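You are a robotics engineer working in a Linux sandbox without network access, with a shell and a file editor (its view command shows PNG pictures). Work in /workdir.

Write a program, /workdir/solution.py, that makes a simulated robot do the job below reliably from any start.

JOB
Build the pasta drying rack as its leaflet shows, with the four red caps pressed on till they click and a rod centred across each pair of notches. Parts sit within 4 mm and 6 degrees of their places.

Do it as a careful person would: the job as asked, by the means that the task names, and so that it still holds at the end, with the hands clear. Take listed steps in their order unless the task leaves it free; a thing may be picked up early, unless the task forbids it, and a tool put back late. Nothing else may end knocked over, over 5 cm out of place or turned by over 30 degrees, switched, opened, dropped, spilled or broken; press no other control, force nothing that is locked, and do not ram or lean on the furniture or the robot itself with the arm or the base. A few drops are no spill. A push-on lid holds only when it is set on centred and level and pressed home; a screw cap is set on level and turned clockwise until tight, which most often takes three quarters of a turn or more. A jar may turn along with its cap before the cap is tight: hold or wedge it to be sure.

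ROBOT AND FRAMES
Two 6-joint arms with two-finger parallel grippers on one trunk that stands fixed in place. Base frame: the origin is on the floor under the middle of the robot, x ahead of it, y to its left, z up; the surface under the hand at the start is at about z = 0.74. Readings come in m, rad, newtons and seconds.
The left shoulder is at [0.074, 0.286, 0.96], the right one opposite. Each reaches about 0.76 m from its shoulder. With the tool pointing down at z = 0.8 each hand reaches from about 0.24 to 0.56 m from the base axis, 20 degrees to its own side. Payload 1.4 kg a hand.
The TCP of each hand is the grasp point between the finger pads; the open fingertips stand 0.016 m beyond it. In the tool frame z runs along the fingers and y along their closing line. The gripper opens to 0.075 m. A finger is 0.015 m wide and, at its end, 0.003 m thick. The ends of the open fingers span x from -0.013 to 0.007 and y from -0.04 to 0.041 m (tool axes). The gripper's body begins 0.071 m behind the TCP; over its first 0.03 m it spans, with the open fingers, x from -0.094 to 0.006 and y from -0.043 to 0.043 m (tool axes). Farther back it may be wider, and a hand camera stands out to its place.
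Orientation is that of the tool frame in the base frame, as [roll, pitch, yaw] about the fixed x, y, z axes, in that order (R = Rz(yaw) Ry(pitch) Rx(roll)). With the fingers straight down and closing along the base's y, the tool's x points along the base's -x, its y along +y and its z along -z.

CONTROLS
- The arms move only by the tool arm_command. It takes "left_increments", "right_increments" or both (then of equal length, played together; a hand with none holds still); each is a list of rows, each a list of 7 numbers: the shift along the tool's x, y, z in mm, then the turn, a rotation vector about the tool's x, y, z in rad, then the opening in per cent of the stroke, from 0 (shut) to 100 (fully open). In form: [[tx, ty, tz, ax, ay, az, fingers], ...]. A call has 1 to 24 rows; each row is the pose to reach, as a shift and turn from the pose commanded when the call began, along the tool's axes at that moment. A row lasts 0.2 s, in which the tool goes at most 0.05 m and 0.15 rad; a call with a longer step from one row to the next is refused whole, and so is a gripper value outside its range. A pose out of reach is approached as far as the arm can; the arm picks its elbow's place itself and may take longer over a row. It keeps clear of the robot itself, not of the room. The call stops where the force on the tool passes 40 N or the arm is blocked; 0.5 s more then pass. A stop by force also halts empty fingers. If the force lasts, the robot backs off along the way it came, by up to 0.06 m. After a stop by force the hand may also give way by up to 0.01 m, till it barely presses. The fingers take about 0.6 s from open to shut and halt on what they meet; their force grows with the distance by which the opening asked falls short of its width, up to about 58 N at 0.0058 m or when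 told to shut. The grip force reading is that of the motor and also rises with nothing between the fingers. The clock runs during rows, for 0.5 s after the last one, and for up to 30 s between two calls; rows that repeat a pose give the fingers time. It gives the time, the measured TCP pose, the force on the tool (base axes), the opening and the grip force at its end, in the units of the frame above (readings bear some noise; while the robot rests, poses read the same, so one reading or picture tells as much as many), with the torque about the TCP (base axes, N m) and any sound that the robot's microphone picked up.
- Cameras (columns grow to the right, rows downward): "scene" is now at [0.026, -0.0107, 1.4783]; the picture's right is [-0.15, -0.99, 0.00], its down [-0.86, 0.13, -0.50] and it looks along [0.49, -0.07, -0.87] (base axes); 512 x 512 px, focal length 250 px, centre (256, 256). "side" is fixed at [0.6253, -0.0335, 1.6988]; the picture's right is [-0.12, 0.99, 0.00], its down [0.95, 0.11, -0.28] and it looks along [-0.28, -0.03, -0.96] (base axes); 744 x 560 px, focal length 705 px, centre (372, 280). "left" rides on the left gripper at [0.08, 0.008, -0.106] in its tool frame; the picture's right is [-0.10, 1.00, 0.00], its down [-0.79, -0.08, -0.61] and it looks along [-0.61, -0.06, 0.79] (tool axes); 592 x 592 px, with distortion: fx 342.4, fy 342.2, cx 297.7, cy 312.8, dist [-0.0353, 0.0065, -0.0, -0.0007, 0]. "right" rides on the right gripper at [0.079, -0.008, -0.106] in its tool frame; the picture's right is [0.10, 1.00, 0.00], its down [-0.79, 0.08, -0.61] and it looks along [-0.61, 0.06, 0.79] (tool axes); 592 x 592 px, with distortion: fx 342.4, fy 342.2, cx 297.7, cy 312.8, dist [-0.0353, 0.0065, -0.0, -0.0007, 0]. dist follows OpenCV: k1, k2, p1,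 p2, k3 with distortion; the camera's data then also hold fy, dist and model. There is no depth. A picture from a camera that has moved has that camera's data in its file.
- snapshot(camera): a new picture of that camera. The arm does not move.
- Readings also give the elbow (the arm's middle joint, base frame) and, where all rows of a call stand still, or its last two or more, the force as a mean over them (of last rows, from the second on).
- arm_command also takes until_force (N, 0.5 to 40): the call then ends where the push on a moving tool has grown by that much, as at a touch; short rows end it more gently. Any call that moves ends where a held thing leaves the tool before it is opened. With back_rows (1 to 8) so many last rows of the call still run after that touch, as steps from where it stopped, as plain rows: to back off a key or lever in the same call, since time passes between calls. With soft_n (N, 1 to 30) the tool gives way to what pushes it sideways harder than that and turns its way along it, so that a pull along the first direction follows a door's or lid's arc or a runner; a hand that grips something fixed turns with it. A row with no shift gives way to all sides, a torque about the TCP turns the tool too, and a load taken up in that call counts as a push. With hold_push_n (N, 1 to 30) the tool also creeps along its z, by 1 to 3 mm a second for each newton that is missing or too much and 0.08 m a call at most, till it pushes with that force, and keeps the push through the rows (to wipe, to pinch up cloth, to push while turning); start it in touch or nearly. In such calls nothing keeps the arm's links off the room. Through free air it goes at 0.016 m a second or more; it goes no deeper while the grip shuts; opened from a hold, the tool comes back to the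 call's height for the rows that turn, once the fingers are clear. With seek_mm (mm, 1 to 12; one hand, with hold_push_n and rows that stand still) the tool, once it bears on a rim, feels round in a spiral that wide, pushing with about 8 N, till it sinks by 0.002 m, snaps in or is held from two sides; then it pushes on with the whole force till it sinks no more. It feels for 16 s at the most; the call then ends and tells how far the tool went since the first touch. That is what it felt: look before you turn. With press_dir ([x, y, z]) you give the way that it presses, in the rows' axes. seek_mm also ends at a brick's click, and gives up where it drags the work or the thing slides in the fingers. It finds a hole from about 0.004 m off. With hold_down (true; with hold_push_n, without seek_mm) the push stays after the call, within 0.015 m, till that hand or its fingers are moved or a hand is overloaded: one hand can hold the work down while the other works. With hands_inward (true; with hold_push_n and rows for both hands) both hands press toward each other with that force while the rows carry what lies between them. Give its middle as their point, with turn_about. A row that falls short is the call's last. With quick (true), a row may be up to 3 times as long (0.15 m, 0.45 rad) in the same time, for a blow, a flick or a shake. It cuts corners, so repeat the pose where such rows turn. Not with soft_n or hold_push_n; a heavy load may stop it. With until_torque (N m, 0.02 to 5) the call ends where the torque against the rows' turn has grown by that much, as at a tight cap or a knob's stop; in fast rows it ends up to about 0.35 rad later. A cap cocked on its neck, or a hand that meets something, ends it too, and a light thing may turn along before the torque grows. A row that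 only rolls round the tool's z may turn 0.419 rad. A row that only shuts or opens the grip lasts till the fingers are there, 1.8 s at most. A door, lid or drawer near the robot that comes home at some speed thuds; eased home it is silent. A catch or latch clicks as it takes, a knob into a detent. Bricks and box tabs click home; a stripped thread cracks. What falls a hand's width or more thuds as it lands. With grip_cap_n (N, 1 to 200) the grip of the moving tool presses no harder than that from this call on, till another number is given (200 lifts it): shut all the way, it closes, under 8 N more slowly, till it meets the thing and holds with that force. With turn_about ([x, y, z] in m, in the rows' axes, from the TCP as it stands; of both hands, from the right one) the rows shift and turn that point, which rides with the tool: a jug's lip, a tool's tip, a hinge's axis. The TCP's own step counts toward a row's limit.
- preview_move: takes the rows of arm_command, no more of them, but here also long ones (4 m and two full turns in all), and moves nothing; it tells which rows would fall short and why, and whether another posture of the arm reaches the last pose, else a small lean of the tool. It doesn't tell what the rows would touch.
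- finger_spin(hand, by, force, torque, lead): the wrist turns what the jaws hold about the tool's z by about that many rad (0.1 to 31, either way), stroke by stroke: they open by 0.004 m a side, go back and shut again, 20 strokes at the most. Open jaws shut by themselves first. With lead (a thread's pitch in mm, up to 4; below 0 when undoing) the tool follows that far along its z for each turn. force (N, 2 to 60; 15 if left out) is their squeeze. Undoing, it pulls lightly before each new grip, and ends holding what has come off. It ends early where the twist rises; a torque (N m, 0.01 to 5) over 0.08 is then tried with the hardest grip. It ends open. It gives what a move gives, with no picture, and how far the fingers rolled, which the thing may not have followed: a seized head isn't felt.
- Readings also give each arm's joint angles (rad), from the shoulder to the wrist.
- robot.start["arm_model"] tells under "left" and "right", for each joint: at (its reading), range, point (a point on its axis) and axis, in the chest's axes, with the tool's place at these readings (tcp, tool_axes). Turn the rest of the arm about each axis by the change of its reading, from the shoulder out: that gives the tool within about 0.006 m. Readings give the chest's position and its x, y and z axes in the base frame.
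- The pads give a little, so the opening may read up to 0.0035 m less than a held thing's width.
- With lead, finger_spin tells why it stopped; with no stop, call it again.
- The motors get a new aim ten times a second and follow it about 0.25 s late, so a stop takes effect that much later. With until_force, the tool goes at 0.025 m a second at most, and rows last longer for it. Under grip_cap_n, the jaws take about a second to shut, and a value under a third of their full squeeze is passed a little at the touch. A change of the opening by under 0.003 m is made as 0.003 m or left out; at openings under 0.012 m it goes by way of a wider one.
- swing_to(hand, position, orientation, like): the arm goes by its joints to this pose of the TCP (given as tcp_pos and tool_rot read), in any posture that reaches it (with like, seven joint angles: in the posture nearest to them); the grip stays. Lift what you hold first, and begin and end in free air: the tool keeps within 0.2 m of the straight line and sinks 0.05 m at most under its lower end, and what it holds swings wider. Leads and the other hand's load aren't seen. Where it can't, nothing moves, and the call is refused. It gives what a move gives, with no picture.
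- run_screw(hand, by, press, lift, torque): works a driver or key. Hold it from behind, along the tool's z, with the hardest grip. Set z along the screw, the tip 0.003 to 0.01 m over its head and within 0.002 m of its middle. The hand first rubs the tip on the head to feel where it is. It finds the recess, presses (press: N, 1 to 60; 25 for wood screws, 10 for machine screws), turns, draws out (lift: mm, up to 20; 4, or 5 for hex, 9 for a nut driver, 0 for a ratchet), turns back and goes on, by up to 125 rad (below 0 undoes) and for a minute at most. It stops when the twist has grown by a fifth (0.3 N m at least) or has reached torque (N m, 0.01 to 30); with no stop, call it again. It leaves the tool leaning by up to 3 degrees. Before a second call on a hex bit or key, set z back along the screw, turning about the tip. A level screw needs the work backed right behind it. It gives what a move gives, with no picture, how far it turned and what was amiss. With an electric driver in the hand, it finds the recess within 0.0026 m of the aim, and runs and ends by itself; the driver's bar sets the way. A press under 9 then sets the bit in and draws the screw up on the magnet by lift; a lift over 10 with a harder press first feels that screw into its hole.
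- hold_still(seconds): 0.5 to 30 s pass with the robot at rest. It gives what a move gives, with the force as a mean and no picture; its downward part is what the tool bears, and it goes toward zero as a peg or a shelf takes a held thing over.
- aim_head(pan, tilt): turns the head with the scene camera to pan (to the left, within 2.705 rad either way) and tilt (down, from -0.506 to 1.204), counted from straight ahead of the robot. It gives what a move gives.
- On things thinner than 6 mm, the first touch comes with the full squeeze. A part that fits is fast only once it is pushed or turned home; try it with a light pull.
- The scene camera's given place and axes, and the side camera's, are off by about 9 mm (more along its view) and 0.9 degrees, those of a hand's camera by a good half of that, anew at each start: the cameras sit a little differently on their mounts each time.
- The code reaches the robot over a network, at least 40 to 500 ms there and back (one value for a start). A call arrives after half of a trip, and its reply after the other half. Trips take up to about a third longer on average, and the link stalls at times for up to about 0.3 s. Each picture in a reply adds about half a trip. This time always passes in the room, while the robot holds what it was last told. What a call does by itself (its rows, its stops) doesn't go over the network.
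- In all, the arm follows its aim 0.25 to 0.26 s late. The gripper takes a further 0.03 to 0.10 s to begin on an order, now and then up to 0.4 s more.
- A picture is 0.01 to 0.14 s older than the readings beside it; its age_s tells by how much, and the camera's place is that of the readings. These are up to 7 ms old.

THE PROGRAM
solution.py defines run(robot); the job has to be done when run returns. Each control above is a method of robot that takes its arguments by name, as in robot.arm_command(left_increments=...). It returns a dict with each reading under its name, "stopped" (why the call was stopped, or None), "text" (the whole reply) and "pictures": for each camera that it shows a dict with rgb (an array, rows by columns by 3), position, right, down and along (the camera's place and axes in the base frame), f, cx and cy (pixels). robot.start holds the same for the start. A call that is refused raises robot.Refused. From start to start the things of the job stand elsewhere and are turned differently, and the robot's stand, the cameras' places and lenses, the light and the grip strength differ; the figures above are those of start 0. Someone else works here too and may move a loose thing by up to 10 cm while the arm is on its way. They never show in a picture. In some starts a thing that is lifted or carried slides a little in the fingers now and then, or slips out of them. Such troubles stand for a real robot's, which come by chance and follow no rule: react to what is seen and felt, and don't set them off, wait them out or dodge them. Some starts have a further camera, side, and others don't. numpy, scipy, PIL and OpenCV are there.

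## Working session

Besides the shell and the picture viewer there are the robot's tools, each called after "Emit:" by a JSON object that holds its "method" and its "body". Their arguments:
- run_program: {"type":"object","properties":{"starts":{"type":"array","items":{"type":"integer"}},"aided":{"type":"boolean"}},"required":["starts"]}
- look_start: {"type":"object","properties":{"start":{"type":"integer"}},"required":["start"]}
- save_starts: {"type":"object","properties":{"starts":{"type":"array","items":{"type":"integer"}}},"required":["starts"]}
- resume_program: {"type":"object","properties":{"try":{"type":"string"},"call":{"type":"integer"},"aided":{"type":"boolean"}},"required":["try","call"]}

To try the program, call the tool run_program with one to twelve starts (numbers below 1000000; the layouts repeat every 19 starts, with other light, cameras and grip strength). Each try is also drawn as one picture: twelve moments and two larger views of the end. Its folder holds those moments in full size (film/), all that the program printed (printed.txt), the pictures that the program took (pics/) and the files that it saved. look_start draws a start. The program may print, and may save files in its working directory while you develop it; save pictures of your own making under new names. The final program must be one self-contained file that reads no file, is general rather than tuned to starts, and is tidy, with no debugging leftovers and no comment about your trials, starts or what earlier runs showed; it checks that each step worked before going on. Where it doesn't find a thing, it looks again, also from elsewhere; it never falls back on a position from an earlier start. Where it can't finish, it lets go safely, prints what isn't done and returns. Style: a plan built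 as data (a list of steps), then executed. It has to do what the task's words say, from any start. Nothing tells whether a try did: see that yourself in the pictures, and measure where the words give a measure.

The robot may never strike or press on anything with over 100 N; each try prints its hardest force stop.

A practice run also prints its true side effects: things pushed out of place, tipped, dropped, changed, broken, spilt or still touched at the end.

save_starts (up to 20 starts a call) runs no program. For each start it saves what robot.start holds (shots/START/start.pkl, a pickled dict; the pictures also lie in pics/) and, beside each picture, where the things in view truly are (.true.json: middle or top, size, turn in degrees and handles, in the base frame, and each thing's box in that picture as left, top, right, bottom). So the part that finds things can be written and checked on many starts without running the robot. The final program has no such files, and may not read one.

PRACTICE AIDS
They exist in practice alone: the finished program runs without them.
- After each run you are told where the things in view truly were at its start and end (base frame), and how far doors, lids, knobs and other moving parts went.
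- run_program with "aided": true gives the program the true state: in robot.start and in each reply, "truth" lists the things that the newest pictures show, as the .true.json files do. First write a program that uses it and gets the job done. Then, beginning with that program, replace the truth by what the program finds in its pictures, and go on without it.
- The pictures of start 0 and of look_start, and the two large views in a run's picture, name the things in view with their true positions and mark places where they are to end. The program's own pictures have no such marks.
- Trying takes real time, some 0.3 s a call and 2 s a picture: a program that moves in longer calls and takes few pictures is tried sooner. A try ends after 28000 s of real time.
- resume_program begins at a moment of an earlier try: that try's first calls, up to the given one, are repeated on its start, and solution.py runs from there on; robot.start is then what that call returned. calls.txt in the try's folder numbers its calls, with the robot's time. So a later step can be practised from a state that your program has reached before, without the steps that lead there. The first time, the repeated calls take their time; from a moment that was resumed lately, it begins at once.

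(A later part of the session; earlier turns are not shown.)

```bash
cd /workdir && cat src/f_arm.py src/g_grasp.py src/h_search.py
```

```text
# ---------------------------------------------------------------- moving an arm

STIFFNESS = np.array([80.0, 80.0, 80.0, 10.0, 10.0, 10.0])
FRICTION_LAGS = np.array([[-0.004, -0.011, -0.013, -0.012, -0.008, -0.007], [0.004, 0.011, 0.009, 0.012, 0.008, 0.007]])
JOINTS = np.arange(6)
JOINT_LEVERS = np.array([0.45, 0.45, 0.35, 0.3, 0.25, 0.12])
TRAVEL_GAP = 0.022


def joint_distance(a, b):
    return np.linalg.norm((a - b) * JOINT_LEVERS, axis=-1)


class Arm:
    """An arm with its camera. Its aim is the joint vector last commanded, which the soft joints trail."""

    def __init__(self, robot, world, hand):
        self.robot, self.world, self.hand = robot, world, hand
        self.aim = self.read_joints(robot.start)
        self.stance = Stance(world.belief, hand, self.aim)
        self.to_camera = inverse(links(hand, self.aim)[-1]) @ camera_pose(robot.start['pictures'][hand])
        self.mount = Frame(world.belief, None, self.to_camera, [0.004, 0.004, 0.008, 0.008, 0.008, 0.008])
        self.lags = FRICTION_LAGS.copy()
        self.opening = self.grip = STROKE
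        self.load = self.cast = None
        self.heard, self.resting = '', False

    @property
    def q(self):
        return self.stance.q

    @property
    def pose(self):
        return self.stance.pose

    def linearised(self):
        return self.stance.linearised()

    def read_joints(self, reply):
        q = joints_for(self.hand, from_reading(reply[f'{self.hand}_tcp_pos'], reply[f'{self.hand}_tool_rot']))
        return np.delete(reply[f'{self.hand}_joint angles'], 2) if q is None else q

    def take_reading(self, reply):
        self.stance.move_to(self.read_joints(reply))
        self.opening, self.resting = reply[f'{self.hand}_opening'], False
        self.heard += reply['text']

    def picture(self, keep=False):
        """A new view. One to keep has a stance of its own, so that it stays true when the arm moves on."""
        picture = self.robot.snapshot(camera=self.hand)['pictures'][self.hand]
        self.cast = self.cast or colour_cast(picture['rgb'])
        q = joints_for(self.hand, camera_pose(picture) @ inverse(self.to_camera))
        self.stance.move_to(self.q if q is None else q)
        stance = Stance(self.world.belief, self.hand, self.q, self.stance.errors) if keep else self.stance
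        return View(picture, self.cast, stance, self.mount, self.opening)

    def find_camera(self, views):
        """Corrects the camera's place on the hand by the open fingers, which alone stay dark in all the views."""
        picture = dict(views[0].picture, rgb=np.max([view.rgb for view in views], 0))
        self.world.take_fingertips(View(picture, self.cast, self.stance, self.mount, self.opening))

    # ------------------------------------------------------------ commands

    def swing(self, q):
        """Goes to joint angles whatever was commanded before."""
        pose = links(self.hand, q)[-1]
        self.take_reading(self.robot.swing_to(hand=self.hand, position=pose[:3, 3].tolist(),
                                              orientation=[float(a) for a in to_angles(pose)]))
        self.aim = q

    def command(self, aims):
        """Plays joint aims, a row each, with more rows between those too far apart for one."""
        rows, last = [], self.aim
        for aim in aims:
            aim = np.clip(aim, *(JOINT_RANGE + [0.01, -0.01]).T)
            aim[2] = max(aim[2], 0.4)
            step = untwist(inverse(links(self.hand, last)[-1]) @ links(self.hand, aim)[-1])
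            count = int(max(np.linalg.norm(step[:3]) / 0.04, np.linalg.norm(step[3:]) / 0.12)) + 1
            rows += list(np.linspace(last, aim, count + 1)[1:])
            last = aim
        for first in range(0, len(rows), 24):
            batch, start = rows[first:first + 24], inverse(links(self.hand, self.aim)[-1])
            steps = [untwist(start @ links(self.hand, q)[-1]) * np.repeat([1000, 1], 3) for q in batch]
            reply = self.robot.arm_command(**{f'{self.hand}_increments': [
                step.tolist() + [100 * self.grip / STROKE] for step in steps]})
            self.take_reading(reply)
            self.aim = batch[-1]
            if reply['stopped'] or 'out of reach' in reply['text']:
                note(reply['text'].splitlines()[-2:], reply['text'].splitlines()[0])  #dev
                self.swing(self.q)
                raise Trouble(f'the {self.hand} arm was stopped: {reply["stopped"] or "out of reach"}')

    def set_grip(self, width):
        self.grip = min(width, STROKE)
        self.command([self.aim] * 3)

    def follow(self, path, pace):
        """Moves through joint vectors, pace metres a row, leading each joint by what friction holds it back."""
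        aims, last, lead = [], self.q, self.aim - self.q
        for q in path:
            lead = np.where(np.abs(q - last) > 0.003, self.lags[(q > last).astype(int), JOINTS], lead)
            aims += list(np.linspace(last, q, int(joint_distance(q, last) / pace) + 2) + lead)
            last = q
        self.command(aims)

    def steer(self, pose, points, free=True):
        """Takes a short step to a pose, for the sake of some points that ride with the tool. A joint that starts from
        rest within its friction moves less exactly than one that goes on, so as few of them as will do are moved."""
        q, frames = self.q, links(self.hand, self.q)
        effect = [point_motions(self.hand, q, point) * [[1], [1], [0.4]] for point in carry(frames[-1], points)]
        effect = np.vstack([np.vstack(effect) / np.sqrt(len(effect)), 0.06 * joint_motions(self.hand, frames)[3:],
                            0.02 * np.eye(6)])
        wanted, lag = effect @ (self.readings_for(pose) - q), self.aim - q
        back, ahead = self.lags.mean(0) + 0.8 * (self.lags - self.lags.mean(0))
        options = []
        for moved in itertools.product((0, 1), repeat=6):
            step = np.linalg.lstsq(effect * moved, wanted, rcond=None)[0] * moved
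            lead = np.where(step > 0, np.maximum(lag, ahead), np.where(step < 0, np.minimum(lag, back), lag))
            doubt = (0.0003 * np.array(moved) + np.minimum(0.15 * np.abs(lead - lag), 0.0012)) * effect
            options.append((np.sum((effect @ step - wanted) ** 2) + np.sum(doubt ** 2), step, lead))
        _, step, lead = min(options, key=lambda option: option[0])
        self.command(np.linspace(q, q + step, int(np.linalg.norm(wanted) / 0.002) + 2)[1:] + lead)
        note('   steer', mm(step), 'lead', mm(lead), 'got', mm(self.q - q)) if VERBOSE else 0  #dev
        if free:
            slid = np.nonzero((self.q - q) * np.sign(step) > 0.002)[0]
            way = (step[slid] > 0).astype(int)
            self.lags[way, slid] += 0.5 * np.clip((self.aim - self.q)[slid] - self.lags[way, slid], -0.006, 0.006)

    def readings_for(self, pose):
        q = self.stance.readings_for(pose)
        if joint_room(q) < -0.02:
            raise Trouble(f'the {self.hand} arm does not reach there')
        return q

    def line_to(self, pose):
        """Joint vectors along the straight way to a pose."""
        start = self.pose
        step = untwist(inverse(start) @ pose)
        count = int(np.linalg.norm(step[:3]) / 0.02) + 1
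        return [self.readings_for(start @ twist(step * k / count)) for k in range(1, count + 1)]

    def glide(self, pose, pace=0.012):
        self.follow(self.line_to(pose), pace)

    def yield_to(self, force, point):
        """How far the aim must lie beyond the joints for the tool to press down on a point with this force."""
        read = carry(links(self.hand, self.q)[-1] @ inverse(self.pose), point)
        down = links(self.hand, self.q)[-1][:3, :3] @ self.pose[:3, :3].T @ -UP
        return point_motions(self.hand, self.q, read).T @ down * force / STIFFNESS

    def relax(self):
        """Takes all push off, without moving."""
        self.command(np.linspace(self.aim, self.q, int(joint_distance(self.aim, self.q) / 0.02) + 3)[1:])

    # ------------------------------------------------------------ keeping clear

    def obstacles(self, without=()):
        pieces = self.world.pieces([self.load, *without])
        for other in self.world.arms.values():
            if other is not self and other.resting:
                pieces += arm_pieces(other.hand, other.q, other.opening)
        return Scene(pieces)

    def gap(self, scene, q, opening, extra):
        """How clear of a scene and of itself the arm is at these readings, with extra points in the tool's axes."""
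        tool, true = self.stance.pose_at(q), self.stance.true_joints(q)
        skins = [carry(tool, extra)] + [carry(pose, shape.skin) for shape, pose in
                                        arm_pieces(self.hand, true, opening, tool)]
        own = Scene([(UPPER_LINK, links(self.hand, true)[1])]).gap(np.vstack(skins[:-2]))
        return scene.gap(np.vstack(skins), own)

    def find_path(self, goal):
        """Joint vectors that lead clear of everything to the goal, from a road map that is checked as it is needed."""
        scene, load = self.obstacles(), carry(self.load.local, self.load.shape.skin) if self.load else np.zeros((0, 3))
        opening, random = max(self.opening, self.grip), np.random.default_rng(0)
        ends = np.array([self.q, goal])
        end_gaps = np.array([self.gap(scene, q, opening, load) for q in ends])

        def clear(q, margin):
            needed = min(margin, *(end_gaps - 0.002 + 0.12 * joint_distance(q, ends)))
            return self.gap(scene, q, opening, load) > needed

        def passable(a, b, margin):
            between = np.linspace(a, b, int(joint_distance(a, b) / 0.015) + 3)[1:-1]
            return all(clear(q, margin) for q in random.permutation(between))

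        def stations():
            for end, rise in itertools.product(ends, np.arange(0.04, 0.25, 0.04)):
                yield self.stance.readings_for(shift(z=rise) @ self.stance.pose_at(end))
            for _ in range(2000):
                share, wander = np.clip(random.uniform(-0.3, 1.3), 0, 1), random.uniform(0.1, 1)
                pose = links(self.hand, ends[0] + share * (ends[1] - ends[0]))[-1]
                pose = shift(*wander * random.normal(0, 0.08, 2), random.uniform(-0.02, 0.2)) @ pose
                yield joints_for(self.hand, pose @ twist(np.r_[0, 0, 0, wander * random.normal(0, 0.2, 3)]))

        for count, margin in ((0, TRAVEL_GAP), (50, TRAVEL_GAP), (100, TRAVEL_GAP * 0.7), (150, TRAVEL_GAP * 0.45)):
            free = (q for q in stations() if joint_room(q) > 0.04 and clear(q, margin))
            nodes, checked = np.array([*ends, *itertools.islice(free, count)]), set()
            costs = joint_distance(nodes[:, None], nodes) ** 1.3 + 0.03
            for _ in range(6 * count + 1):
                before, route = dijkstra(costs, indices=1, return_predecessors=True)[1], [0]
                while before[route[-1]] >= 0:
                    route.append(before[route[-1]])
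                if len(route) == 1:
                    break
                for a, b in zip(route, route[1:]):
                    if (a, b) not in checked and not passable(nodes[a], nodes[b], margin):
                        costs[a, b] = costs[b, a] = 0
                        break
                    checked.add((a, b))
                else:
                    return list(nodes[route[1:]])
        raise Trouble(f'the {self.hand} arm finds no clear way')

    def travel(self, goal):
        """Goes to joint readings through free air, once the other arm is out of the way."""
        for other in self.world.arms.values():
            if other is not self:
                other.rest()
        self.go(goal)

    def go(self, goal):
        for q in self.find_path(goal):
            self.follow([q], 0.025 if self.load else 0.04)
            if joint_distance(self.aim, self.q) > 0.035:
                self.swing(self.q)
                raise Trouble(f'the {self.hand} arm fell short of its way')

    def rest(self):
        if not self.resting:
            side = SIDE[self.hand]
            self.go(joints_for(self.hand, hand_pose((0.24, -0.44 * side, 1.04), -0.65 * side, 0.2)))
            self.resting = True


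# ---------------------------------------------------------------- choosing a grasp

# How a kind of part is handled: the width between the fingers and the opening to come with; its grips (the tool's
# pose in the part's axes) and the turns about its z that leave it the same; how far above the grasp the hand waits,
# clear of all, and how far it aims from; how deep the part sinks into its seat, and the points that must meet the
# seat.
Handling = namedtuple('Handling', 'width opening grips spins wait aim depth keys')
TILTS = np.radians(np.arange(-28, 53, 4))
ALL_ROUND = np.radians(np.arange(0, 360, 10))


def fingers_down_to(height, tilt, x=0.0):
    """The tilted tool whose lowest fingertip corner is at a height, with the middle of the pads' ends over x."""
    pose = hand_pose((0, 0, 0), 0, tilt)
    return shift(x - carry(pose, [-0.003, 0, 0.008])[0], 0, height - carry(pose, FINGERS[1].skin)[:, 2].min()) @ pose


HANDLING = {
    'post': Handling(2 * POST_RADIUS, 0.036,
                     [fingers_down_to(POST_BODY - drop, tilt) for tilt in TILTS for drop in (0.028, 0.036)],
                     ALL_ROUND, 0.075, 0.012, TENON, [[0, 0, -TENON], [0, 0, 0.02]]),
    'rail': Handling(NOTCH_PITCH - NOTCH_WIDTH, 0.027, [fingers_down_to(NOTCH_FLOOR + 0.001, tilt) for tilt in TILTS],
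                     [0.0], 0.045, 0.014, PIN, [[0, -HOLE_Y, 0], [0, HOLE_Y, 0]]),
    'cap': Handling(2 * CAP_RADIUS, 0.04, [fingers_down_to(z, tilt) for tilt in TILTS for z in (0.005, 0.01)],
                    ALL_ROUND, 0.05, 0.012, PIN - RAIL_HEIGHT, [[0, 0, 0], [0, 0, 0.01]]),
    'rod': Handling(2 * ROD_RADIUS, 0.022,
                    [turn(1, -np.pi / 2) @ fingers_down_to(-0.009, tilt, x) for tilt in TILTS for x in (-0.02, -0.079)],
                    ALL_ROUND, 0.045, 0.018, RAIL_HEIGHT - NOTCH_FLOOR, [[0, 0, -HOLE_X], [0, 0, HOLE_X]]),
}
Choice = namedtuple('Choice', 'score arm part grip spin')
AWKWARD = -2.0


def best_spin(arm, scene, pose, grip, handling, rise):
    """The score and turn with which the hand best holds a part at a pose, sees it, and rises from there."""
    options, best = [], (-np.inf, 0.0)
    for spin in handling.spins:
        tool = pose @ turn(2, spin) @ grip
        if tool[2, 2] > -0.5 or joint_room(joints_for(arm.hand, tool)) < -0.1:
            continue
        low, high = (arm.stance.readings_for(shift(z=z) @ tool) for z in (0, rise))
        room = min(joint_room(low), joint_room(high))
        if room > 0.03:
            strain = 1.5 * (1 + tool[2, 2]) + 0.8 * tool[2, 1] ** 2 + 0.04 * low[5] ** 2
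            options.append((-np.exp(-room / 0.12) - strain, spin, low, high))
    for score, spin, low, high in sorted(options, key=lambda option: -option[0]):
        gap, way = 1.0, list(np.linspace(high, low, int(rise / 0.03) + 2))
        while way and gap > 0 and score - np.exp(-gap / 0.004) > best[0]:
            gap = min(gap, arm.gap(scene, way.pop(), handling.opening, SIGHT_LINE))
        if gap > 0:
            best = max(best, (score - np.exp(-gap / 0.004), spin))
    return best


def holds(world, pieces, kind, pose, rise=None):
    """The scores and the turns of holding a part at a pose among pieces, for each arm and each grip."""
    handling, scene = HANDLING[kind.name], Scene(pieces)
    return np.moveaxis([[best_spin(arm, scene, pose, grip, handling, rise or handling.wait) for grip in handling.grips]
                        for arm in world.arms.values()], 2, 0)


def choose_grasp(world, part, here, there):
    """The best arm and grip, given the holds where a part is and their scores where it is to go."""
    scores = here[0] + there
    arm, grip = np.unravel_index(scores.argmax(), scores.shape)
    return Choice(scores[arm, grip], list(world.arms.values())[arm], part, HANDLING[part.kind.name].grips[grip],
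                  here[1][arm, grip])


def free_spots(world, pieces, kind):
    """At each of some distances before the base, the roomiest pose on the stretch of table where the parts lay."""
    scene, spots = Scene([piece for piece in pieces if piece[0] is not TABLE]), []
    for x in np.arange(-0.101, 0.24 - world.base.pose[0, 3], -0.6 * kind.border):
        options = [(0.009, None)]
        for y in sorted(np.arange(-0.26, 0.1, 0.01), key=lambda y: abs(y + 0.02)):
            pose = world.base.pose @ shift(x, y, -BASE_HEIGHT)
            skin = carry(pose, kind.shape.skin)
            if (skin[:, :2] @ world.worktop[:, :2].T + world.worktop[:, 2]).max() < 0.012:
                options.append((round(scene.gap(skin, 0.02 if kind is RAILS else 0.04), 3), pose))
        spots.append(max(options, key=lambda option: option[0])[1])
    return [spot for spot in spots if spot is not None]


def choose_layover(world, part, spots, now, later, there):
    """A grasp that brings a part to one of the spots among the pieces now, such that a second grasp can take it on
    from among the later ones. Failing that, the spot is the one farthest from the trunk."""
    here, options = holds(world, now + [(part.shape, part.pose)], part.kind, part.pose), [(-np.inf, None, None)]
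    for spot in spots:
        choice = choose_grasp(world, part, here, holds(world, now, part.kind, spot)[0])
        if choice.score > -np.inf:
            second = (there + holds(world, later + [(part.shape, spot)], part.kind, spot)[0]).max()
            options.append((choice.score + max(second, 12 * (spot[0, 3] - 1)), choice, spot))
    return max(options, key=lambda option: option[0])

# ---------------------------------------------------------------- looking for the parts

LOOK_HEIGHT = 1.03
HEADROOM = Shape(OTHER, [box((0.15, 1.0), (-0.6, 0.6), (TABLE_Z, 0.965), 1.0)]), np.eye(4)
# Spots of the table to look at, each from so many sides.
SURVEY = {'right': [((0.29, -0.28), 1), ((0.28, -0.06), 1), ((0.45, -0.08), 4), ((0.6, -0.12), 1), ((0.45, -0.32), 2)],
          'left': [((0.42, 0.18), 2), ((0.45, -0.04), 4), ((0.29, 0.04), 1)]}


def lookouts(arm, spot, count, seed=0):
    """Joint vectors, as unlike each other as can be, from which the camera sees a spot well clear of the fingers."""
    options = []
    for swerve, tilt, slope in itertools.product(np.linspace(-0.45, 0.45, 7), np.linspace(0, 0.5, 6), (0.33, 0.12)):
        pose = hand_pose((0, 0, LOOK_HEIGHT), heading(spot - arm_root(arm.hand)[:2, 3]) + swerve, tilt)
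        eye, ray = (pose @ arm.to_camera)[:3, 3], pose[:3, :3] @ [-slope, 0, 1]
        pose = shift(*(spot - (eye + ray * (TABLE_Z - eye[2]) / ray[2])[:2])) @ pose
        q = joints_for(arm.hand, pose)
        room = min(joint_room(q), 0.1) + min(pose[0, 3] - 0.22, 0) + 0.2 * slope - 0.001 * (abs(swerve) + tilt)
        if joint_room(q) > 0.02:
            options.append((room, q))
    options.sort(key=lambda option: -option[0])
    options = np.array([q for room, q in options if room > options[0][0] - 0.03]).reshape(-1, 6)
    chosen = list(options[np.random.default_rng(seed).integers(len(options), size=1) if seed else slice(1)])
    while 0 < len(chosen) < count:
        chosen.append(options[np.linalg.norm(options[:, None] - chosen, axis=2).min(1).argmax()])
    return chosen


def look_at(arm, spots, seed=0):
    """Views of some spots of the table, each from as many sides as it says."""
    goals, views = [q for spot, count in spots for q in lookouts(arm, np.array(spot), count, seed)], []
    arm.grip = STROKE
    while goals:
        arm.travel(goals.pop(joint_distance(np.array(goals), arm.q).argmin()))
        views.append(arm.picture(keep=True))
    return views


def find_base(world, views):
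    """Finds the base and, by it, the errors of the arms' readings."""
    sightings = [(view, world.base_holes(view)) for view in views]
    sightings = [(view, *found) for view, found in sightings if found]
    note('sightings', [view.stance.hand[0] for view, _, _ in sightings])  #dev
    if any(sum(view.stance.hand == hand for view, _, _ in sightings) < 2 for hand in SIDE):
        raise Trouble('the base is not seen')
    before = world.belief.save()
    world.parts = [Part(world.belief, BASES, sightings[0][2], [0.05, 0.05, 2e-4, 0.001, 0.001, 0.2])]
    if not world.calibrate([(view, pixels) for view, pixels, _ in sightings]):
        world.belief.restore(before)
        world.parts = []
        raise Trouble('the views of the base do not agree')
    world.seated['base'] = world.base


def survey(world):
    """Looks the table over from above, where nothing can be in the way, and finds all the parts."""
    views, fixtures = [], list(world.fixtures)
    world.fixtures.append(HEADROOM)
    try:
        for hand, spots in SURVEY.items():
            own = look_at(world.arms[hand], spots, world.surveys)
            world.arms[hand].find_camera(own)
            views += own
    finally:
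        world.fixtures, world.surveys = fixtures, world.surveys + 1
    if not world.parts:
        find_base(world, views)
    for kind in (RAILS, CAPS, RODS, POSTS):
        world.discover(views, kind)
    missing = [kind.name for kind in (POSTS, RODS, RAILS, CAPS) if len(world.all(kind)) < kind.count]
    if missing:
        raise Trouble(f'not every {" and ".join(missing)} is seen')
    world.add_furniture()
    truth_check(world)  #dev
```

```bash
cd /workdir && cat src/i_handle.py src/x_dev.py src/y_steps.py src/z_plan.py src/zz_dev.py; cat replay.py tmp/s.py tmp/n.sh tmp/ov.py tmp/force.py
```

```text
# ---------------------------------------------------------------- taking and setting parts

# How far things may shift: on the table, in the closing fingers, in the shut fingers, and when they are let go.
NUDGE = np.array([0.004, 0.004, 1e-4, 1e-4, 1e-4, 0.03])
CLOSING = np.array([0.001, 0.002, 0.001, 0.015, 0.015, 0.02])
SLIDING = np.array([0.003, 0.0005, 0.004, 0.005, 0.06, 0.005])
RELEASE = np.array([0.002, 0.002, 0.002, 0.02, 0.02, 0.02])
PLAY = {'post': [0, 0, 0, 0.008, 0.008, 0], 'rail': [0.001, 0.001, 0, 0.008, 0, 0.008],
        'cap': [0.001, 0.001, 0, 0.008, 0.008, 0], 'rod': [0, 0.001, 0.001, 0.008, 0, 0]}
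HOVER = 0.004
# Where to try a part on its seat, along the camera's line of sight and across it.
PECKS = 0.002 * np.array([(0, 0), (0, 0), (1, 0), (-1, 0), (0, 1), (0, -1), (2, 0), (-2, 0)])


def seat_pose(world, seat, height=0.0):
    """The pose of a part in its seat, or so high above it, by where the things that bear it stand now."""
    keys = np.array(HANDLING[seat.kind.name].keys)
    marks = np.array([carry(world.seated[name].pose, point + height * UP) for name, point in seat.marks])
    pose = world.base.pose @ seat.place
    have, want = pose[:3, :3] @ unit(keys[1] - keys[0]), unit(marks[1] - marks[0])
    pose = twist(np.r_[0, 0, 0, np.cross(have, want)]) @ pose
    return shift(*(marks - carry(pose, keys)).mean(0)) @ pose


def key_misses(part, pose):
    """How far a part's key points are from where they would be at a pose."""
    keys = HANDLING[part.kind.name].keys
    return carry(part.pose, keys) - carry(pose, keys)


def about_pads(part, sigma):
    """Shifts and turns of a held part about the finger pads, in the part's own axes."""
    return adjoint(inverse(part.local) @ shift(-0.003, 0, 0.006)) * sigma


def home_in(arm, look, goal, points, tolerance):
    """Creeps down to the pose goal(), looking after each step, till some points of the tool's frame are over their
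    places within the tolerance."""
    for steps in range(16):
        look()
        miss = carry(arm.pose, points) - carry(goal(), points)
        height = miss[:, 2].min()
        note('  miss', mm(miss))  #dev
        if np.linalg.norm(miss[:, :2], axis=1).max() < tolerance * max(1, steps / 7) and -0.003 < height < 0.004:
            return
        arm.steer(shift(z=max(height - 0.005, 0) if height > -0.002 else 0.006) @ goal(), points, height > 0)
    raise Trouble(f'the {arm.hand} arm does not settle')


def take(arm, part, grip, spin):
    """Grips a part and lifts it clear."""
    handling, world, pads = HANDLING[part.kind.name], arm.world, [[0, 0, 0.01]]

    def grasp(height):
        return shift(z=height) @ part.pose @ turn(2, spin) @ grip

    def look(hidden_will_do=True):
        seen = world.track(arm.picture(), [part], lambda: part.loosen(part.kind.sigma)).get(part)
        if not (seen or seen is None and hidden_will_do):
            world.parts.remove(part)
            raise Trouble(f'the {part.kind.name} is not where it was')

    arm.grip = handling.opening
    arm.travel(arm.readings_for(grasp(handling.wait)))
    look(False)
    arm.glide(grasp(handling.aim + 0.007))
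    home_in(arm, look, lambda: grasp(handling.aim), pads, 0.0015)
    arm.steer(grasp(0.004), pads)
    arm.steer(grasp(0), pads)
    note('  at grasp', mm(arm.pose[:3, 3] - grasp(0)[:3, 3]))  #dev
    look()
    note('  at grasp', mm(arm.pose[:3, 3] - grasp(0)[:3, 3]))  #dev
    arm.set_grip(0)
    note('  shut', mm(arm.opening), mm(arm.pose[:3, 3] - grasp(0)[:3, 3]))  #dev
    if abs(arm.opening - handling.width + 0.0015) > 0.002:
        raise Trouble(f'the fingers shut to {arm.opening:.4f} m on the {part.kind.name}')
    arm.load = part
    part.hand_over(arm.stance, np.zeros(6))
    part.loosen(about_pads(part, CLOSING))
    arm.glide(shift(z=handling.wait) @ arm.pose)
    see_load(arm, arm.picture())


def see_load(arm, view):
    part = arm.load
    before = part.local  #dev
    seen = arm.world.track(view, [part], lambda: part.loosen(about_pads(part, SLIDING))).get(part)
    note('  load', seen, mm(untwist(inverse(shift(-0.003, 0, 0.006)) @ part.local @ inverse(before) @ shift(-0.003, 0, 0.006))), 'opening', mm(arm.opening))  #dev
    if arm.opening < HANDLING[part.kind.name].width / 2:
        arm.load = None
        arm.world.parts.remove(part)
        raise Trouble(f'the {part.kind.name} has slipped out')


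def tie_down(world, part):
    """Takes in that a seated part's key points meet the things that bear it."""
    for name, point in part.seat.marks:
        mark = carry(world.seated[name].pose, point)
        key = min(HANDLING[part.kind.name].keys, key=lambda key: np.linalg.norm(carry(part.pose, key) - mark))
        world.belief.tie(part, key, world.seated[name], point, np.array([0.003 if part.kind is RODS else 3e-4, 3e-4, 3e-4]))


def allow_play(world):
    """The rack is loosely jointed, and settles a little differently each time that it is touched."""
    seated = [part for part in world.parts if part.seat]
    for part in seated:
        part.loosen(PLAY[part.kind.name])
    for part in seated:
        tie_down(world, part)


def see_rack(world, view, *others):
    """Follows the rack, which may have been nudged, in a view."""
    def nudged():
        world.base.loosen(NUDGE)
        allow_play(world)

    parts = [*world.seated.values(), *others]
    seen = world.track(view, parts, nudged)
    note('  rack', ''.join({None: '.', True: 'o', False: 'X'}[seen.get(p)] for p in parts))  #dev
    return seen


def press(arm, goal, height, forces):
    """Presses the load straight down with growing force, once more after a click. Tells whether it clicked."""
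    lead, arm.heard, clicked = arm.aim - arm.q, '', False
    for force in forces:
        aim = arm.readings_for(goal(max(height() - 0.002, -0.001))) + lead + arm.yield_to(force, arm.load.pose[:3, 3])
        arm.command(np.linspace(arm.aim, aim, 4)[1:])
        note('  pressed', force, mm(arm.pose[:3, 3] - goal(0)[:3, 3]), Recorder.current.last[arm.hand + '_force'], [l for l in Recorder.current.last['text'].splitlines() if not l.startswith(('left', 'right', 'clock', 'chest', 'head'))])  #dev
        if clicked:
            break
        clicked = 'snap' in arm.heard or 'click' in arm.heard
    arm.command(np.linspace(arm.aim, arm.q + lead, int(force / 4) + 2)[1:])
    return clicked


def set_in(arm, seat):
    """Carries the load to its seat and lowers it in."""
    part, world = arm.load, arm.world
    handling = HANDLING[part.kind.name]
    score, spin = best_spin(arm, Scene(world.pieces([part])), seat_pose(world, seat), inverse(part.local), handling,
                            handling.depth + 0.02)
    if score == -np.inf:
        raise Trouble(f'the {arm.hand} arm does not reach the seat')

    def goal(height):
        return seat_pose(world, seat, height) @ turn(2, spin) @ inverse(part.local)

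    def misses():
        return key_misses(part, seat_pose(world, seat) @ turn(2, spin))

    def height():
        return misses()[:, 2].max()

    def points():
        return carry(part.local, handling.keys)

    def look():
        view = arm.picture()
        see_rack(world, view)
        see_load(arm, view)

    arm.travel(arm.readings_for(goal(handling.depth + 0.03)))
    allow_play(world)
    look()
    for peck in PECKS:
        aside = shift(*carry(turn(2, heading(-goal(0)[:3, 0] - goal(0)[:3, 2])), [*peck, 0]))
        arm.glide(aside @ goal(handling.depth + HOVER + 0.012), 0.008)
        home_in(arm, look, lambda: aside @ goal(handling.depth + HOVER), points(), 0.0008)
        arm.steer(aside @ goal(handling.depth - 0.01), points(), False)
        look()
        note('  entered', mm(misses()))  #dev
        truth_check(world, [part])  #dev
        if height() < handling.depth - 0.004:
            break
        allow_play(world)
    else:
        raise Trouble(f'the {part.kind.name} does not go in')
    if part.kind is CAPS:
        clicked = press(arm, goal, height, range(5, 27, 3))
    else:
        arm.steer(goal(-0.001), points(), False)
        press(arm, goal, height, [3])
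    allow_play(world)
    look()
    note('  seated', mm(misses()))  #dev
    arm.relax()
    arm.load = None
    part.hand_over(world.base, RELEASE)
    arm.set_grip(handling.opening)
    arm.glide(shift(z=handling.wait) @ arm.pose)
    allow_play(world)
    seen = see_rack(world, arm.picture(), part)
    note('  left', seen.get(part), mm(misses()))  #dev
    part.seat, world.seated[seat.name] = seat, part
    tie_down(world, part)
    truth_check(world, [part])  #dev


def lay_down(arm, spot):
    """Carries the load to a spot and leaves it lying there."""
    part, world = arm.load, arm.world
    handling = HANDLING[part.kind.name]
    spot = spot @ turn(2, best_spin(arm, Scene(world.pieces([part])), spot, inverse(part.local), handling,
                                    handling.wait)[1])

    def goal(height):
        return shift(z=height) @ spot @ inverse(part.local)

    def look():
        view = arm.picture()
        see_rack(world, view)
        see_load(arm, view)

    points = carry(part.local, handling.keys)
    arm.travel(arm.readings_for(goal(handling.wait)))
    look()
    arm.glide(goal(0.018))
    home_in(arm, look, lambda: goal(0.008), points, 0.003)
    arm.steer(goal(-0.002), points, False)
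    note('  laid', mm(key_misses(part, spot)))  #dev
    arm.load = None
    part.put(None, spot, part.kind.sigma)
    arm.set_grip(handling.opening)
    arm.glide(shift(z=handling.wait) @ arm.pose)
    if not world.track(arm.picture(), [part]).get(part):
        world.parts.remove(part)
        raise Trouble(f'the {part.kind.name} does not lie where it was put')
    truth_check(world, [part])  #dev

import pickle, time, os, io, sys, traceback
np.set_printoptions(precision=4, suppress=True, linewidth=220)
RESUME = None
STOP_AT = 99
NOTES = []
VERBOSE = int(os.environ.get("V", 0))
class Recorder:
    current = None
    def __init__(self, robot):
        self.robot, self.start, self.Refused, self.log = robot, robot.start, robot.Refused, []
        self.count = 0; self.offline = type(robot).__name__ == 'Replay'
        self.keep('start', {}, robot.start); Recorder.current = self; self.last = robot.start; self.truth = robot.start.get('truth')
    def keep(self, name, args, r):
        d = {k: v for k, v in r.items() if k != 'pictures'}
        d['pics'] = {c: {k: v for k, v in p.items() if k != 'rgb'} for c, p in r.get('pictures', {}).items()}
        self.log.append((name, args, d))
    def __getattr__(self, name):
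        def call(**args):
            r = getattr(self.robot, name)(**args); self.keep(name, args, r); self.count += 1; self.last = r
            self.truth = r.get('truth', self.truth)
            return r
        return call
def note(*a):
    def f(x):
        if isinstance(x, (float, np.floating)): return '%.4g' % x
        return str(x)
    line = '[%d] ' % (Recorder.current.count if Recorder.current else 0) + ' '.join(map(f, a))
    NOTES.append(line)
    if Recorder.current.offline: print(line, flush=True)
def describe(c): return '%s %.2f %s tilt %d spin %.2f' % (c.arm.hand, c.score, mm(c.part.pose[:3, 3]), round(np.degrees(np.arctan2((c.part.kind.rest @ c.grip)[0, 2], -(c.part.kind.rest @ c.grip)[2, 2]))), c.spin) + (' end' if c.part.kind is RODS and c.grip[2, 3] < -0.05 else '')
def mm(v): return (np.asarray(v) * 1000).round(1).tolist()
def named():
    g = globals(); out = {k: v for k, v in g.items() if isinstance(v, (Shape, Kind, Seat)) or (isinstance(v, type) and v.__module__ == Shape.__module__)}
    out.update({'SEAT%d' % k: s for k, s in enumerate(SEATS)}); out.update({'FINGER%d' % s: FINGERS[s] for s in FINGERS}); return out
def flush(robot):
    if robot.offline: return
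    open('notes.txt', 'w').write('\n'.join(NOTES) + '\n'); pickle.dump(robot.log, open('log.pkl', 'wb'))
class Halt(BaseException): pass
def checkpoint(robot, world, number, step):
    names = named()
    if world is None:
        class U(pickle.Unpickler):
            def persistent_load(self, k): return robot if k == 'robot' else names[k]
        world, count = U(open(RESUME[0], 'rb')).load(); robot.count = count
    note('=====', number, step.text if step else 'end', 'clock', [l[2]['clock'] for l in robot.log if 'clock' in l[2]][-1], 'cpu', time.process_time())
    if not robot.offline:
        ids = {id(v): k for k, v in names.items()}; ids[id(robot)] = 'robot'
        class P(pickle.Pickler):
            def persistent_id(self, o): return ids.get(id(o))
        with open('state%02d.pkl' % number, 'wb') as f: P(f).dump((world, robot.count))
    flush(robot)
    if number >= STOP_AT: raise Halt()
    return world

def truth_check(world, parts=None):
    T = Recorder.current.truth
    if not T: return
    T = T['things'] if isinstance(T, dict) else T
    tb = [x for x in T if x['name'] == 'rack base']
    M = shift(*tb[0]['centre'][:2]) @ turn(2, np.radians((tb[0]['yaw'] + 180) % 180 - 90)) @ BASES.rest @ inverse(world.base.pose) if tb else np.eye(4)
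    out = []
    for p in parts or world.parts[1:]:
        c = carry(M @ p.pose, [0, 0, {'post': 0.081, 'rod': 0, 'rail': 0.011, 'cap': 0.0105, 'base': -0.014}[p.kind.name]])
        out.append(p.kind.name + str(mm(min([c - x['centre'] for x in T], key=np.linalg.norm))))
    note('truth', *out)

# ---------------------------------------------------------------- the steps

# A seat has its part's pose on the base and, for each key point of the part, the thing and the point that it meets.
Seat = namedtuple('Seat', 'name kind place marks')
CORNER_NAMES = dict(zip(('far left', 'far right', 'near left', 'near right'), CORNERS))
SEATS = (
    [Seat(f'{name} post', POSTS, shift(x, y), [('base', [x, y, z]) for z in (-TENON, 0.02)])
     for name, (x, y) in CORNER_NAMES.items()]
    + [Seat(f'{row} rail', RAILS, shift(x, 0, POST_BODY),
            [(f'{row} {end} post', [0, 0, POST_BODY]) for end in ('right', 'left')])
       for row, x in (('far', HOLE_X), ('near', -HOLE_X))]
    + [Seat(f'{name} cap', CAPS, shift(x, y, POST_BODY + RAIL_HEIGHT),
            [(f'{name} post', [0, 0, POST_BODY + RAIL_HEIGHT + z]) for z in (0, 0.01)])
       for name, (x, y) in CORNER_NAMES.items()]
    + [Seat(f'rod {number}', RODS, shift(0, y, POST_BODY + NOTCH_FLOOR + ROD_RADIUS) @ turn(1, np.pi / 2),
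            [(f'{row} rail', [0, y, NOTCH_FLOOR + ROD_RADIUS]) for row in ('near', 'far')])
       for number, y in enumerate(NOTCHES, 1)])


def seats_for(kind):
    return [seat for seat in SEATS if seat.kind is kind]


def loose(world, kind):
    return [part for part in world.all(kind) if not part.seat]


def seat_holds(world, pieces, seat):
    return holds(world, pieces, seat.kind, world.base.pose @ seat.place, HANDLING[seat.kind.name].depth + 0.02)[0]


def foresee(world, seat, without):
    """The pieces that will stand about when it comes to a seat, but for the rails that lie loose now."""
    filled = itertools.takewhile(lambda other: other is not seat and other.kind is not CAPS, SEATS)
    return world.pieces(world.all(POSTS) + world.all(RAILS) + [without]) + [
        (other.kind.shape, world.base.pose @ other.place) for other in filled]


def within_reach(world, part, later, there, rise=None):
    here = holds(world, later + [(part.shape, part.pose)], part.kind, part.pose, rise)
    return choose_grasp(world, part, here, there).score > AWKWARD


def lay_over(world, part, later, there, spots=None):
    """Moves a part to a spot from which it is more easily taken on. Tells whether there was such a spot."""
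    now = world.pieces([part])
    _, choice, spot = choose_layover(world, part, spots or free_spots(world, now, part.kind), now, later, there)
    if not choice or np.linalg.norm((spot - part.pose)[:3, 3]) < 0.01:
        return False
    note(' layover', describe(choice), mm(spot[:3, 3]))  #dev
    take(*choice[1:])
    lay_down(choice.arm, spot)
    return True


def clear_caps(world):
    """Fetches the caps that the rack would stand in the way of."""
    seat = seats_for(CAPS)[-1]
    for cap in loose(world, CAPS):
        later = foresee(world, seat, cap)
        there = seat_holds(world, later, seat)
        if not within_reach(world, cap, later, there, 0.15):
            lay_over(world, cap, later, there)


def clear_rails(world):
    """Moves the rails out from under the trunk, if the posts would stand in the way of doing that later."""
    first, second = sorted(loose(world, RAILS), key=lambda rail: -rail.pose[0, 3])
    laters = [foresee(world, seat, None) for seat in seats_for(RAILS)]
    far, near = ((later, seat_holds(world, later, seat)) for later, seat in zip(laters, seats_for(RAILS)))
    if within_reach(world, first, *far) and (within_reach(world, second, *near) or choose_layover(
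            world, second, free_spots(world, laters[1], RAILS), laters[1], *near)[0] > 2 * AWKWARD):
        return
    if first.pose[2, 3] < TABLE_Z + BASE_HEIGHT / 2:
        lay_over(world, first, *far, [world.base.pose @ shift(x) for x in (0, -0.015)])
    for _ in range(3):
        if within_reach(world, second, *near) or not lay_over(world, second, *near):
            break


def fit_part(world, seat):
    """Takes a loose part of the seat's kind and sets it in the seat."""
    for _ in range(3):
        pieces = world.pieces()
        there = seat_holds(world, pieces, seat)
        choices = [choose_grasp(world, part, holds(world, pieces, part.kind, part.pose), there)
                   for part in loose(world, seat.kind)]
        choices.sort(key=lambda choice: -choice.score)
        if choices[0].score > AWKWARD or seat.kind not in (RAILS, CAPS) or not any(
                lay_over(world, choice.part, world.pieces([choice.part]), there) for choice in choices):
            break
    if choices[0].score == -np.inf:
        raise Trouble(f'no arm can bring a {seat.kind.name} there')
    note(' choice', describe(choices[0]))  #dev
    take(*choices[0][1:])
    set_in(choices[0].arm, seat)

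# ---------------------------------------------------------------- the plan

Step = namedtuple('Step', 'text action arguments attempts')


def make_plan():
    return [Step('find the parts', survey, (), 3),
            Step('bring the caps within reach', clear_caps, (), 1),
            Step('bring the rails within reach', clear_rails, (), 1),
            *(Step(f'fit the {seat.name}', fit_part, (seat,), 1) for seat in SEATS)]


def wake(robot):
    """The world with both arms in it, each lifted a little and told where it is."""
    world = World()
    world.arms = {hand: Arm(robot, world, hand) for hand in SIDE}
    for arm in world.arms.values():
        arm.swing(arm.q - [0, 0.2, 0, 0, 0, 0])
    return world


def carry_out(world, step):
    for attempt in range(step.attempts):
        try:
            step.action(world, *step.arguments)
            return True
        except Trouble as trouble:
            print(f'{step.text}: {trouble}')
            note('TROUBLE', step.text, trouble)  #dev
    return False


def run(robot):
    robot = Recorder(robot)  #dev
    plan = make_plan()
    world = wake(robot) if not RESUME else None
    for number, step in enumerate(plan):
        if RESUME and number < RESUME[1]: continue  #dev
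        world = checkpoint(robot, world, number, step)  #dev
        if not carry_out(world, step):
            print('Not done:', '; '.join(left.text for left in plan[number:]))
            break
    checkpoint(robot, world, len(plan), None)  #dev

real_run = run
def run(robot):
    try:
        real_run(robot)
    except Halt:
        pass
    except Exception:
        note(traceback.format_exc()); print(traceback.format_exc()[-700:])
    flush(Recorder.current)
"""replay.py RUN [from step] [stop step] : runs the present source on the replies recorded in a run.  env OV=n1,n2 saves overlays"""
import sys, os, glob, json, pickle, cv2
sys.path.insert(0, '/workdir'); import build
G = {'__name__': 'sol'}
def setup(own=None):
    open('/tmp/sol.py', 'w').write(open(own).read() if own else build.source()); exec(compile(open('/tmp/sol.py').read(), '/tmp/sol.py', 'exec'), G)
class Replay:
    class Refused(Exception): pass
    def __init__(self, run):
        self.dir = '/workdir/runs/' + run; self.log = pickle.load(open(self.dir + '/log.pkl', 'rb'))
        self.files = sorted(glob.glob(self.dir + '/pics/*.png'), key=lambda f: int(os.path.basename(f).split('_')[0])); self.first = int(open(self.dir + '/notes.txt').readline().split(']')[0][1:]) if 'RESUME = None' not in open(self.dir + '/solution.py').read() else 0
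        snaps = [k for k, l in enumerate(self.log) if k and l[2]['pics']]; files = self.files[len(self.files) - len(snaps):]; self.file = dict(zip(snaps, files))
        self.start = self.reply(0)
    def reply(self, k):
        r = dict(self.log[k][2]); r['pictures'] = {c: dict(p) for c, p in r['pics'].items()}
        if k in self.file:
            for p in r['pictures'].values(): p['rgb'] = cv2.imread(self.file[k])[:, :, ::-1].copy()
        return r
    def __getattr__(self, name):
        def call(**a):
            k = G['Recorder'].current.count + 1 - self.first
            if k >= len(self.log) or self.log[k][0] != name: print('DIVERGED at', k + self.first, name); raise G['Halt']()
            return self.reply(k)
        return call
def overlay(W, view, parts=None, scale=2):
    np = G['np']; inverse, carry = G['inverse'], G['carry']
    im = cv2.resize((255 * (view.rgb[..., ::-1] / 255) ** 0.6).astype('uint8'), None, fx=scale, fy=scale, interpolation=cv2.INTER_CUBIC)
    for p in parts or W.parts:
        rel = inverse(view.pose) @ p.pose; o = view.outline(p.shape, rel, W.surroundings(view, [p]))
        if not len(o.points): continue
        px = view.pixels(carry(rel, o.points)); off, st = view.edges(px, o.normals); c = view.parts_colours(px + o.normals * off[:, None], o)
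        for a, e, s, k in zip(px, off, st, c):
            col = (0, 255, 0) if abs(e) < 0.8 and s > 2.5 and k > 0.2 else (255, 255, 0) if abs(e) < 0.8 and s > 2.5 else (255, 0, 255)
            cv2.circle(im, tuple(((a + 0.5) * scale * 16 - 8).astype(int)), int(14 * scale ** 0.3), col, -1, cv2.LINE_AA, 4)
    return im
def play(run, first=0, stop=99):
    if first: G['RESUME'] = ('/workdir/runs/%s/state%02d.pkl' % (run, first), first)
    else: G['RESUME'] = None
    G['STOP_AT'] = stop; G['run'](Replay(run))
def hook(wanted):
    track = G['World'].track
    def tracked(self, view, part, *a, **k):
        r = track(self, view, part, *a, **k); n = G['Recorder'].current.count
        if n in wanted: cv2.imwrite('/workdir/tmp/ov%d.png' % n, overlay(self, view, scale=int(os.environ.get('SC', 2))))
        return r
    G['World'].track = tracked
if __name__ == '__main__':
    setup('/workdir/runs/%s/solution.py' % sys.argv[1] if os.environ.get('OWN') else None)
    if os.environ.get('OV'): hook([int(x) for x in os.environ['OV'].split(',')])
    play(sys.argv[1], *map(int, sys.argv[2:]))
"""s.py NNN : summary of the tries of a run"""
import sys,glob,re,pickle,numpy as np
for pat in sys.argv[1:]:
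  for d in sorted(glob.glob('/workdir/runs/%s*'%pat),key=lambda d:(d[:17],int(d.split('start')[-1]))):
    try: L=open(d+'/notes.txt').read().splitlines()
    except Exception: print(d,'no notes'); continue
    step=None; out=[]; ent={}; X={}
    for l in L:
        m=re.search(r'===== (\d+) .*clock ([\d.]+) cpu ([\d.]+)',l)
        if m: last=step; step=int(m.group(1)); clock=m.group(2),m.group(3); continue
        n=l.split(']')[0]+']'
        if 'entered' in l: ent[step]=ent.get(step,0)+1
        if re.search(r'rack \S*X',l): X[step]=X.get(step,0)+1
        if 'load False' in l or 'left False' in l or 'left None' in l: out.append('%d%s%s'%(step,n,' '.join(l.split()[1:3])))
        m=re.search(r'load True \[(.*?)\]',l)
        if m:
            v=np.array(eval(m.group(1)))
            if np.abs(v[:3]).max()>2.5 or np.abs(v[3:]).max()>45: out.append('%d%sslid%s'%(step,n,v.round().astype(int).tolist()))
        if 'layover' in l: out.append('%d%slay'%(step,n))
        if 'heard' in l and 'snap' not in l: out.append('%d%s%s'%(step,n,re.search(r'heard[^\']*',l).group(0)))
        if 'TROUBLE' in l: out.append('\n    %d%s'%(step,l[:170]))
        if 'Traceback' in l: out.append('\n    EXC '+L[-2][:200])
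    print(d.split('/')[-1],'last',last,'t',clock,'pecks',{k:v for k,v in ent.items() if v>1},'X',X,' '.join(out))
#!/bin/bash
# n.sh RUN [grep-v pattern]
grep -v -E "steer|${2:-zzzz}" /workdir/runs/$1/notes.txt | tr -d ',' | sed 's/\.0\b//g; s/  */ /g; s/opening.*//' | cut -c1-150 | awk '{n=$1; if(n==p){$1=""; printf " |%s",$0} else {printf "\n%s",$0}; p=n}'; echo
"""ov.py RUN from stop cols scale n[:cx,cy,r]... overlays after the last tracking of each picture (own code unless NEW=1)"""
import sys,os; sys.path.insert(0,'/workdir'); import replay,cv2,numpy as np
run=sys.argv[1]; replay.setup(None if os.environ.get('NEW') else '/workdir/runs/%s/solution.py'%run); G=replay.G
cols,sc=int(sys.argv[4]),int(sys.argv[5]); want={int(a.split(':')[0]):tuple(map(int,(a.split(':')+['296,296,296'])[1].split(','))) for a in sys.argv[6:]}; out={}
if not os.environ.get('V'): G['note']=lambda *a:None
tr=G['World'].track
def f(self,view,*a,**k):
    n=G['Recorder'].current.count
    if n>max(want): raise G['Halt']()
    r=tr(self,view,*a,**k)
    if n in want:
        x,y,R=want[n]; im=replay.overlay(self,view,scale=sc); im=np.pad(im,((400*sc,)*2,(400*sc,)*2,(0,0)))
        out[n]=im[(400+y-R)*sc:(400+y+R)*sc,(400+x-R)*sc:(400+x+R)*sc].copy(); cv2.putText(out[n],str(n),(5,20),0,0.7,(0,255,255),2)
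    return r
G['World'].track=f
replay.play(run,int(sys.argv[2]),int(sys.argv[3]))
a=[out[n] for n in want if n in out]; S=max(i.shape[0] for i in a); a=[cv2.resize(i,(S,S)) for i in a]; a+=[0*a[0]]*(-len(a)%cols)
cv2.imwrite('/workdir/tmp/m.png',np.vstack([np.hstack(a[k:k+cols]) for k in range(0,len(a),cols)]))
"""force.py SWELL RUN steps : replays up to the first 'entered' of each step with a patched estimator"""
import sys,os,re,pickle; sys.path.insert(0,'/workdir'); import replay,numpy as np
RUN=sys.argv[2]; src=open('/workdir/runs/%s/solution.py'%RUN).read().replace('swell = 0.3 * np.c_[outline.channels == BRIGHT, outline.channels != BRIGHT]','swell = np.c_[0.3*(outline.channels == BRIGHT), %s*(outline.channels != BRIGHT)]'%sys.argv[1])
G=replay.G; exec(compile(src,'sol','exec'),G)
N=open('/workdir/runs/%s/notes.txt'%RUN).read().splitlines(); MISS={int(l[1:].split(']')[0]) for l in N if ' miss ' in l}; ENT={int(l[1:].split(']')[0]) for l in N if ' entered ' in l}
def ga(self,name):
    def call(**a):
        R=G['Recorder'].current; k=R.count+1
        if name=='snapshot':
            while self.log[k][0]!=name: k+=1; R.count+=1
        elif self.log[k][0]=='snapshot':
            R.count-=1; return self.reply(max(j for j in range(k) if self.log[j][0]!='snapshot'))
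        return self.reply(k)
    return call
replay.Replay.__getattr__=ga
def home_in(arm,look,goal,points,tol):
    while True:
        look(); n=G['Recorder'].current.count
        if n+2 not in MISS: return
        arm.command([arm.aim])
G['home_in']=home_in; out=[]
def note(*a):
    if a[0]=='truth' and G['Recorder'].current.count in ENT:
        e=np.array(eval(a[1][a[1].index('['):])); out.append(e); raise G['Halt']()
G['note']=note
for step in eval(sys.argv[3]):
    if os.path.exists('/workdir/runs/%s/state%02d.pkl'%(RUN,step)): replay.play(RUN,step,step+1)
print('RES',sys.argv[1],RUN,[round(float(np.linalg.norm(e)),1) for e in out])
```

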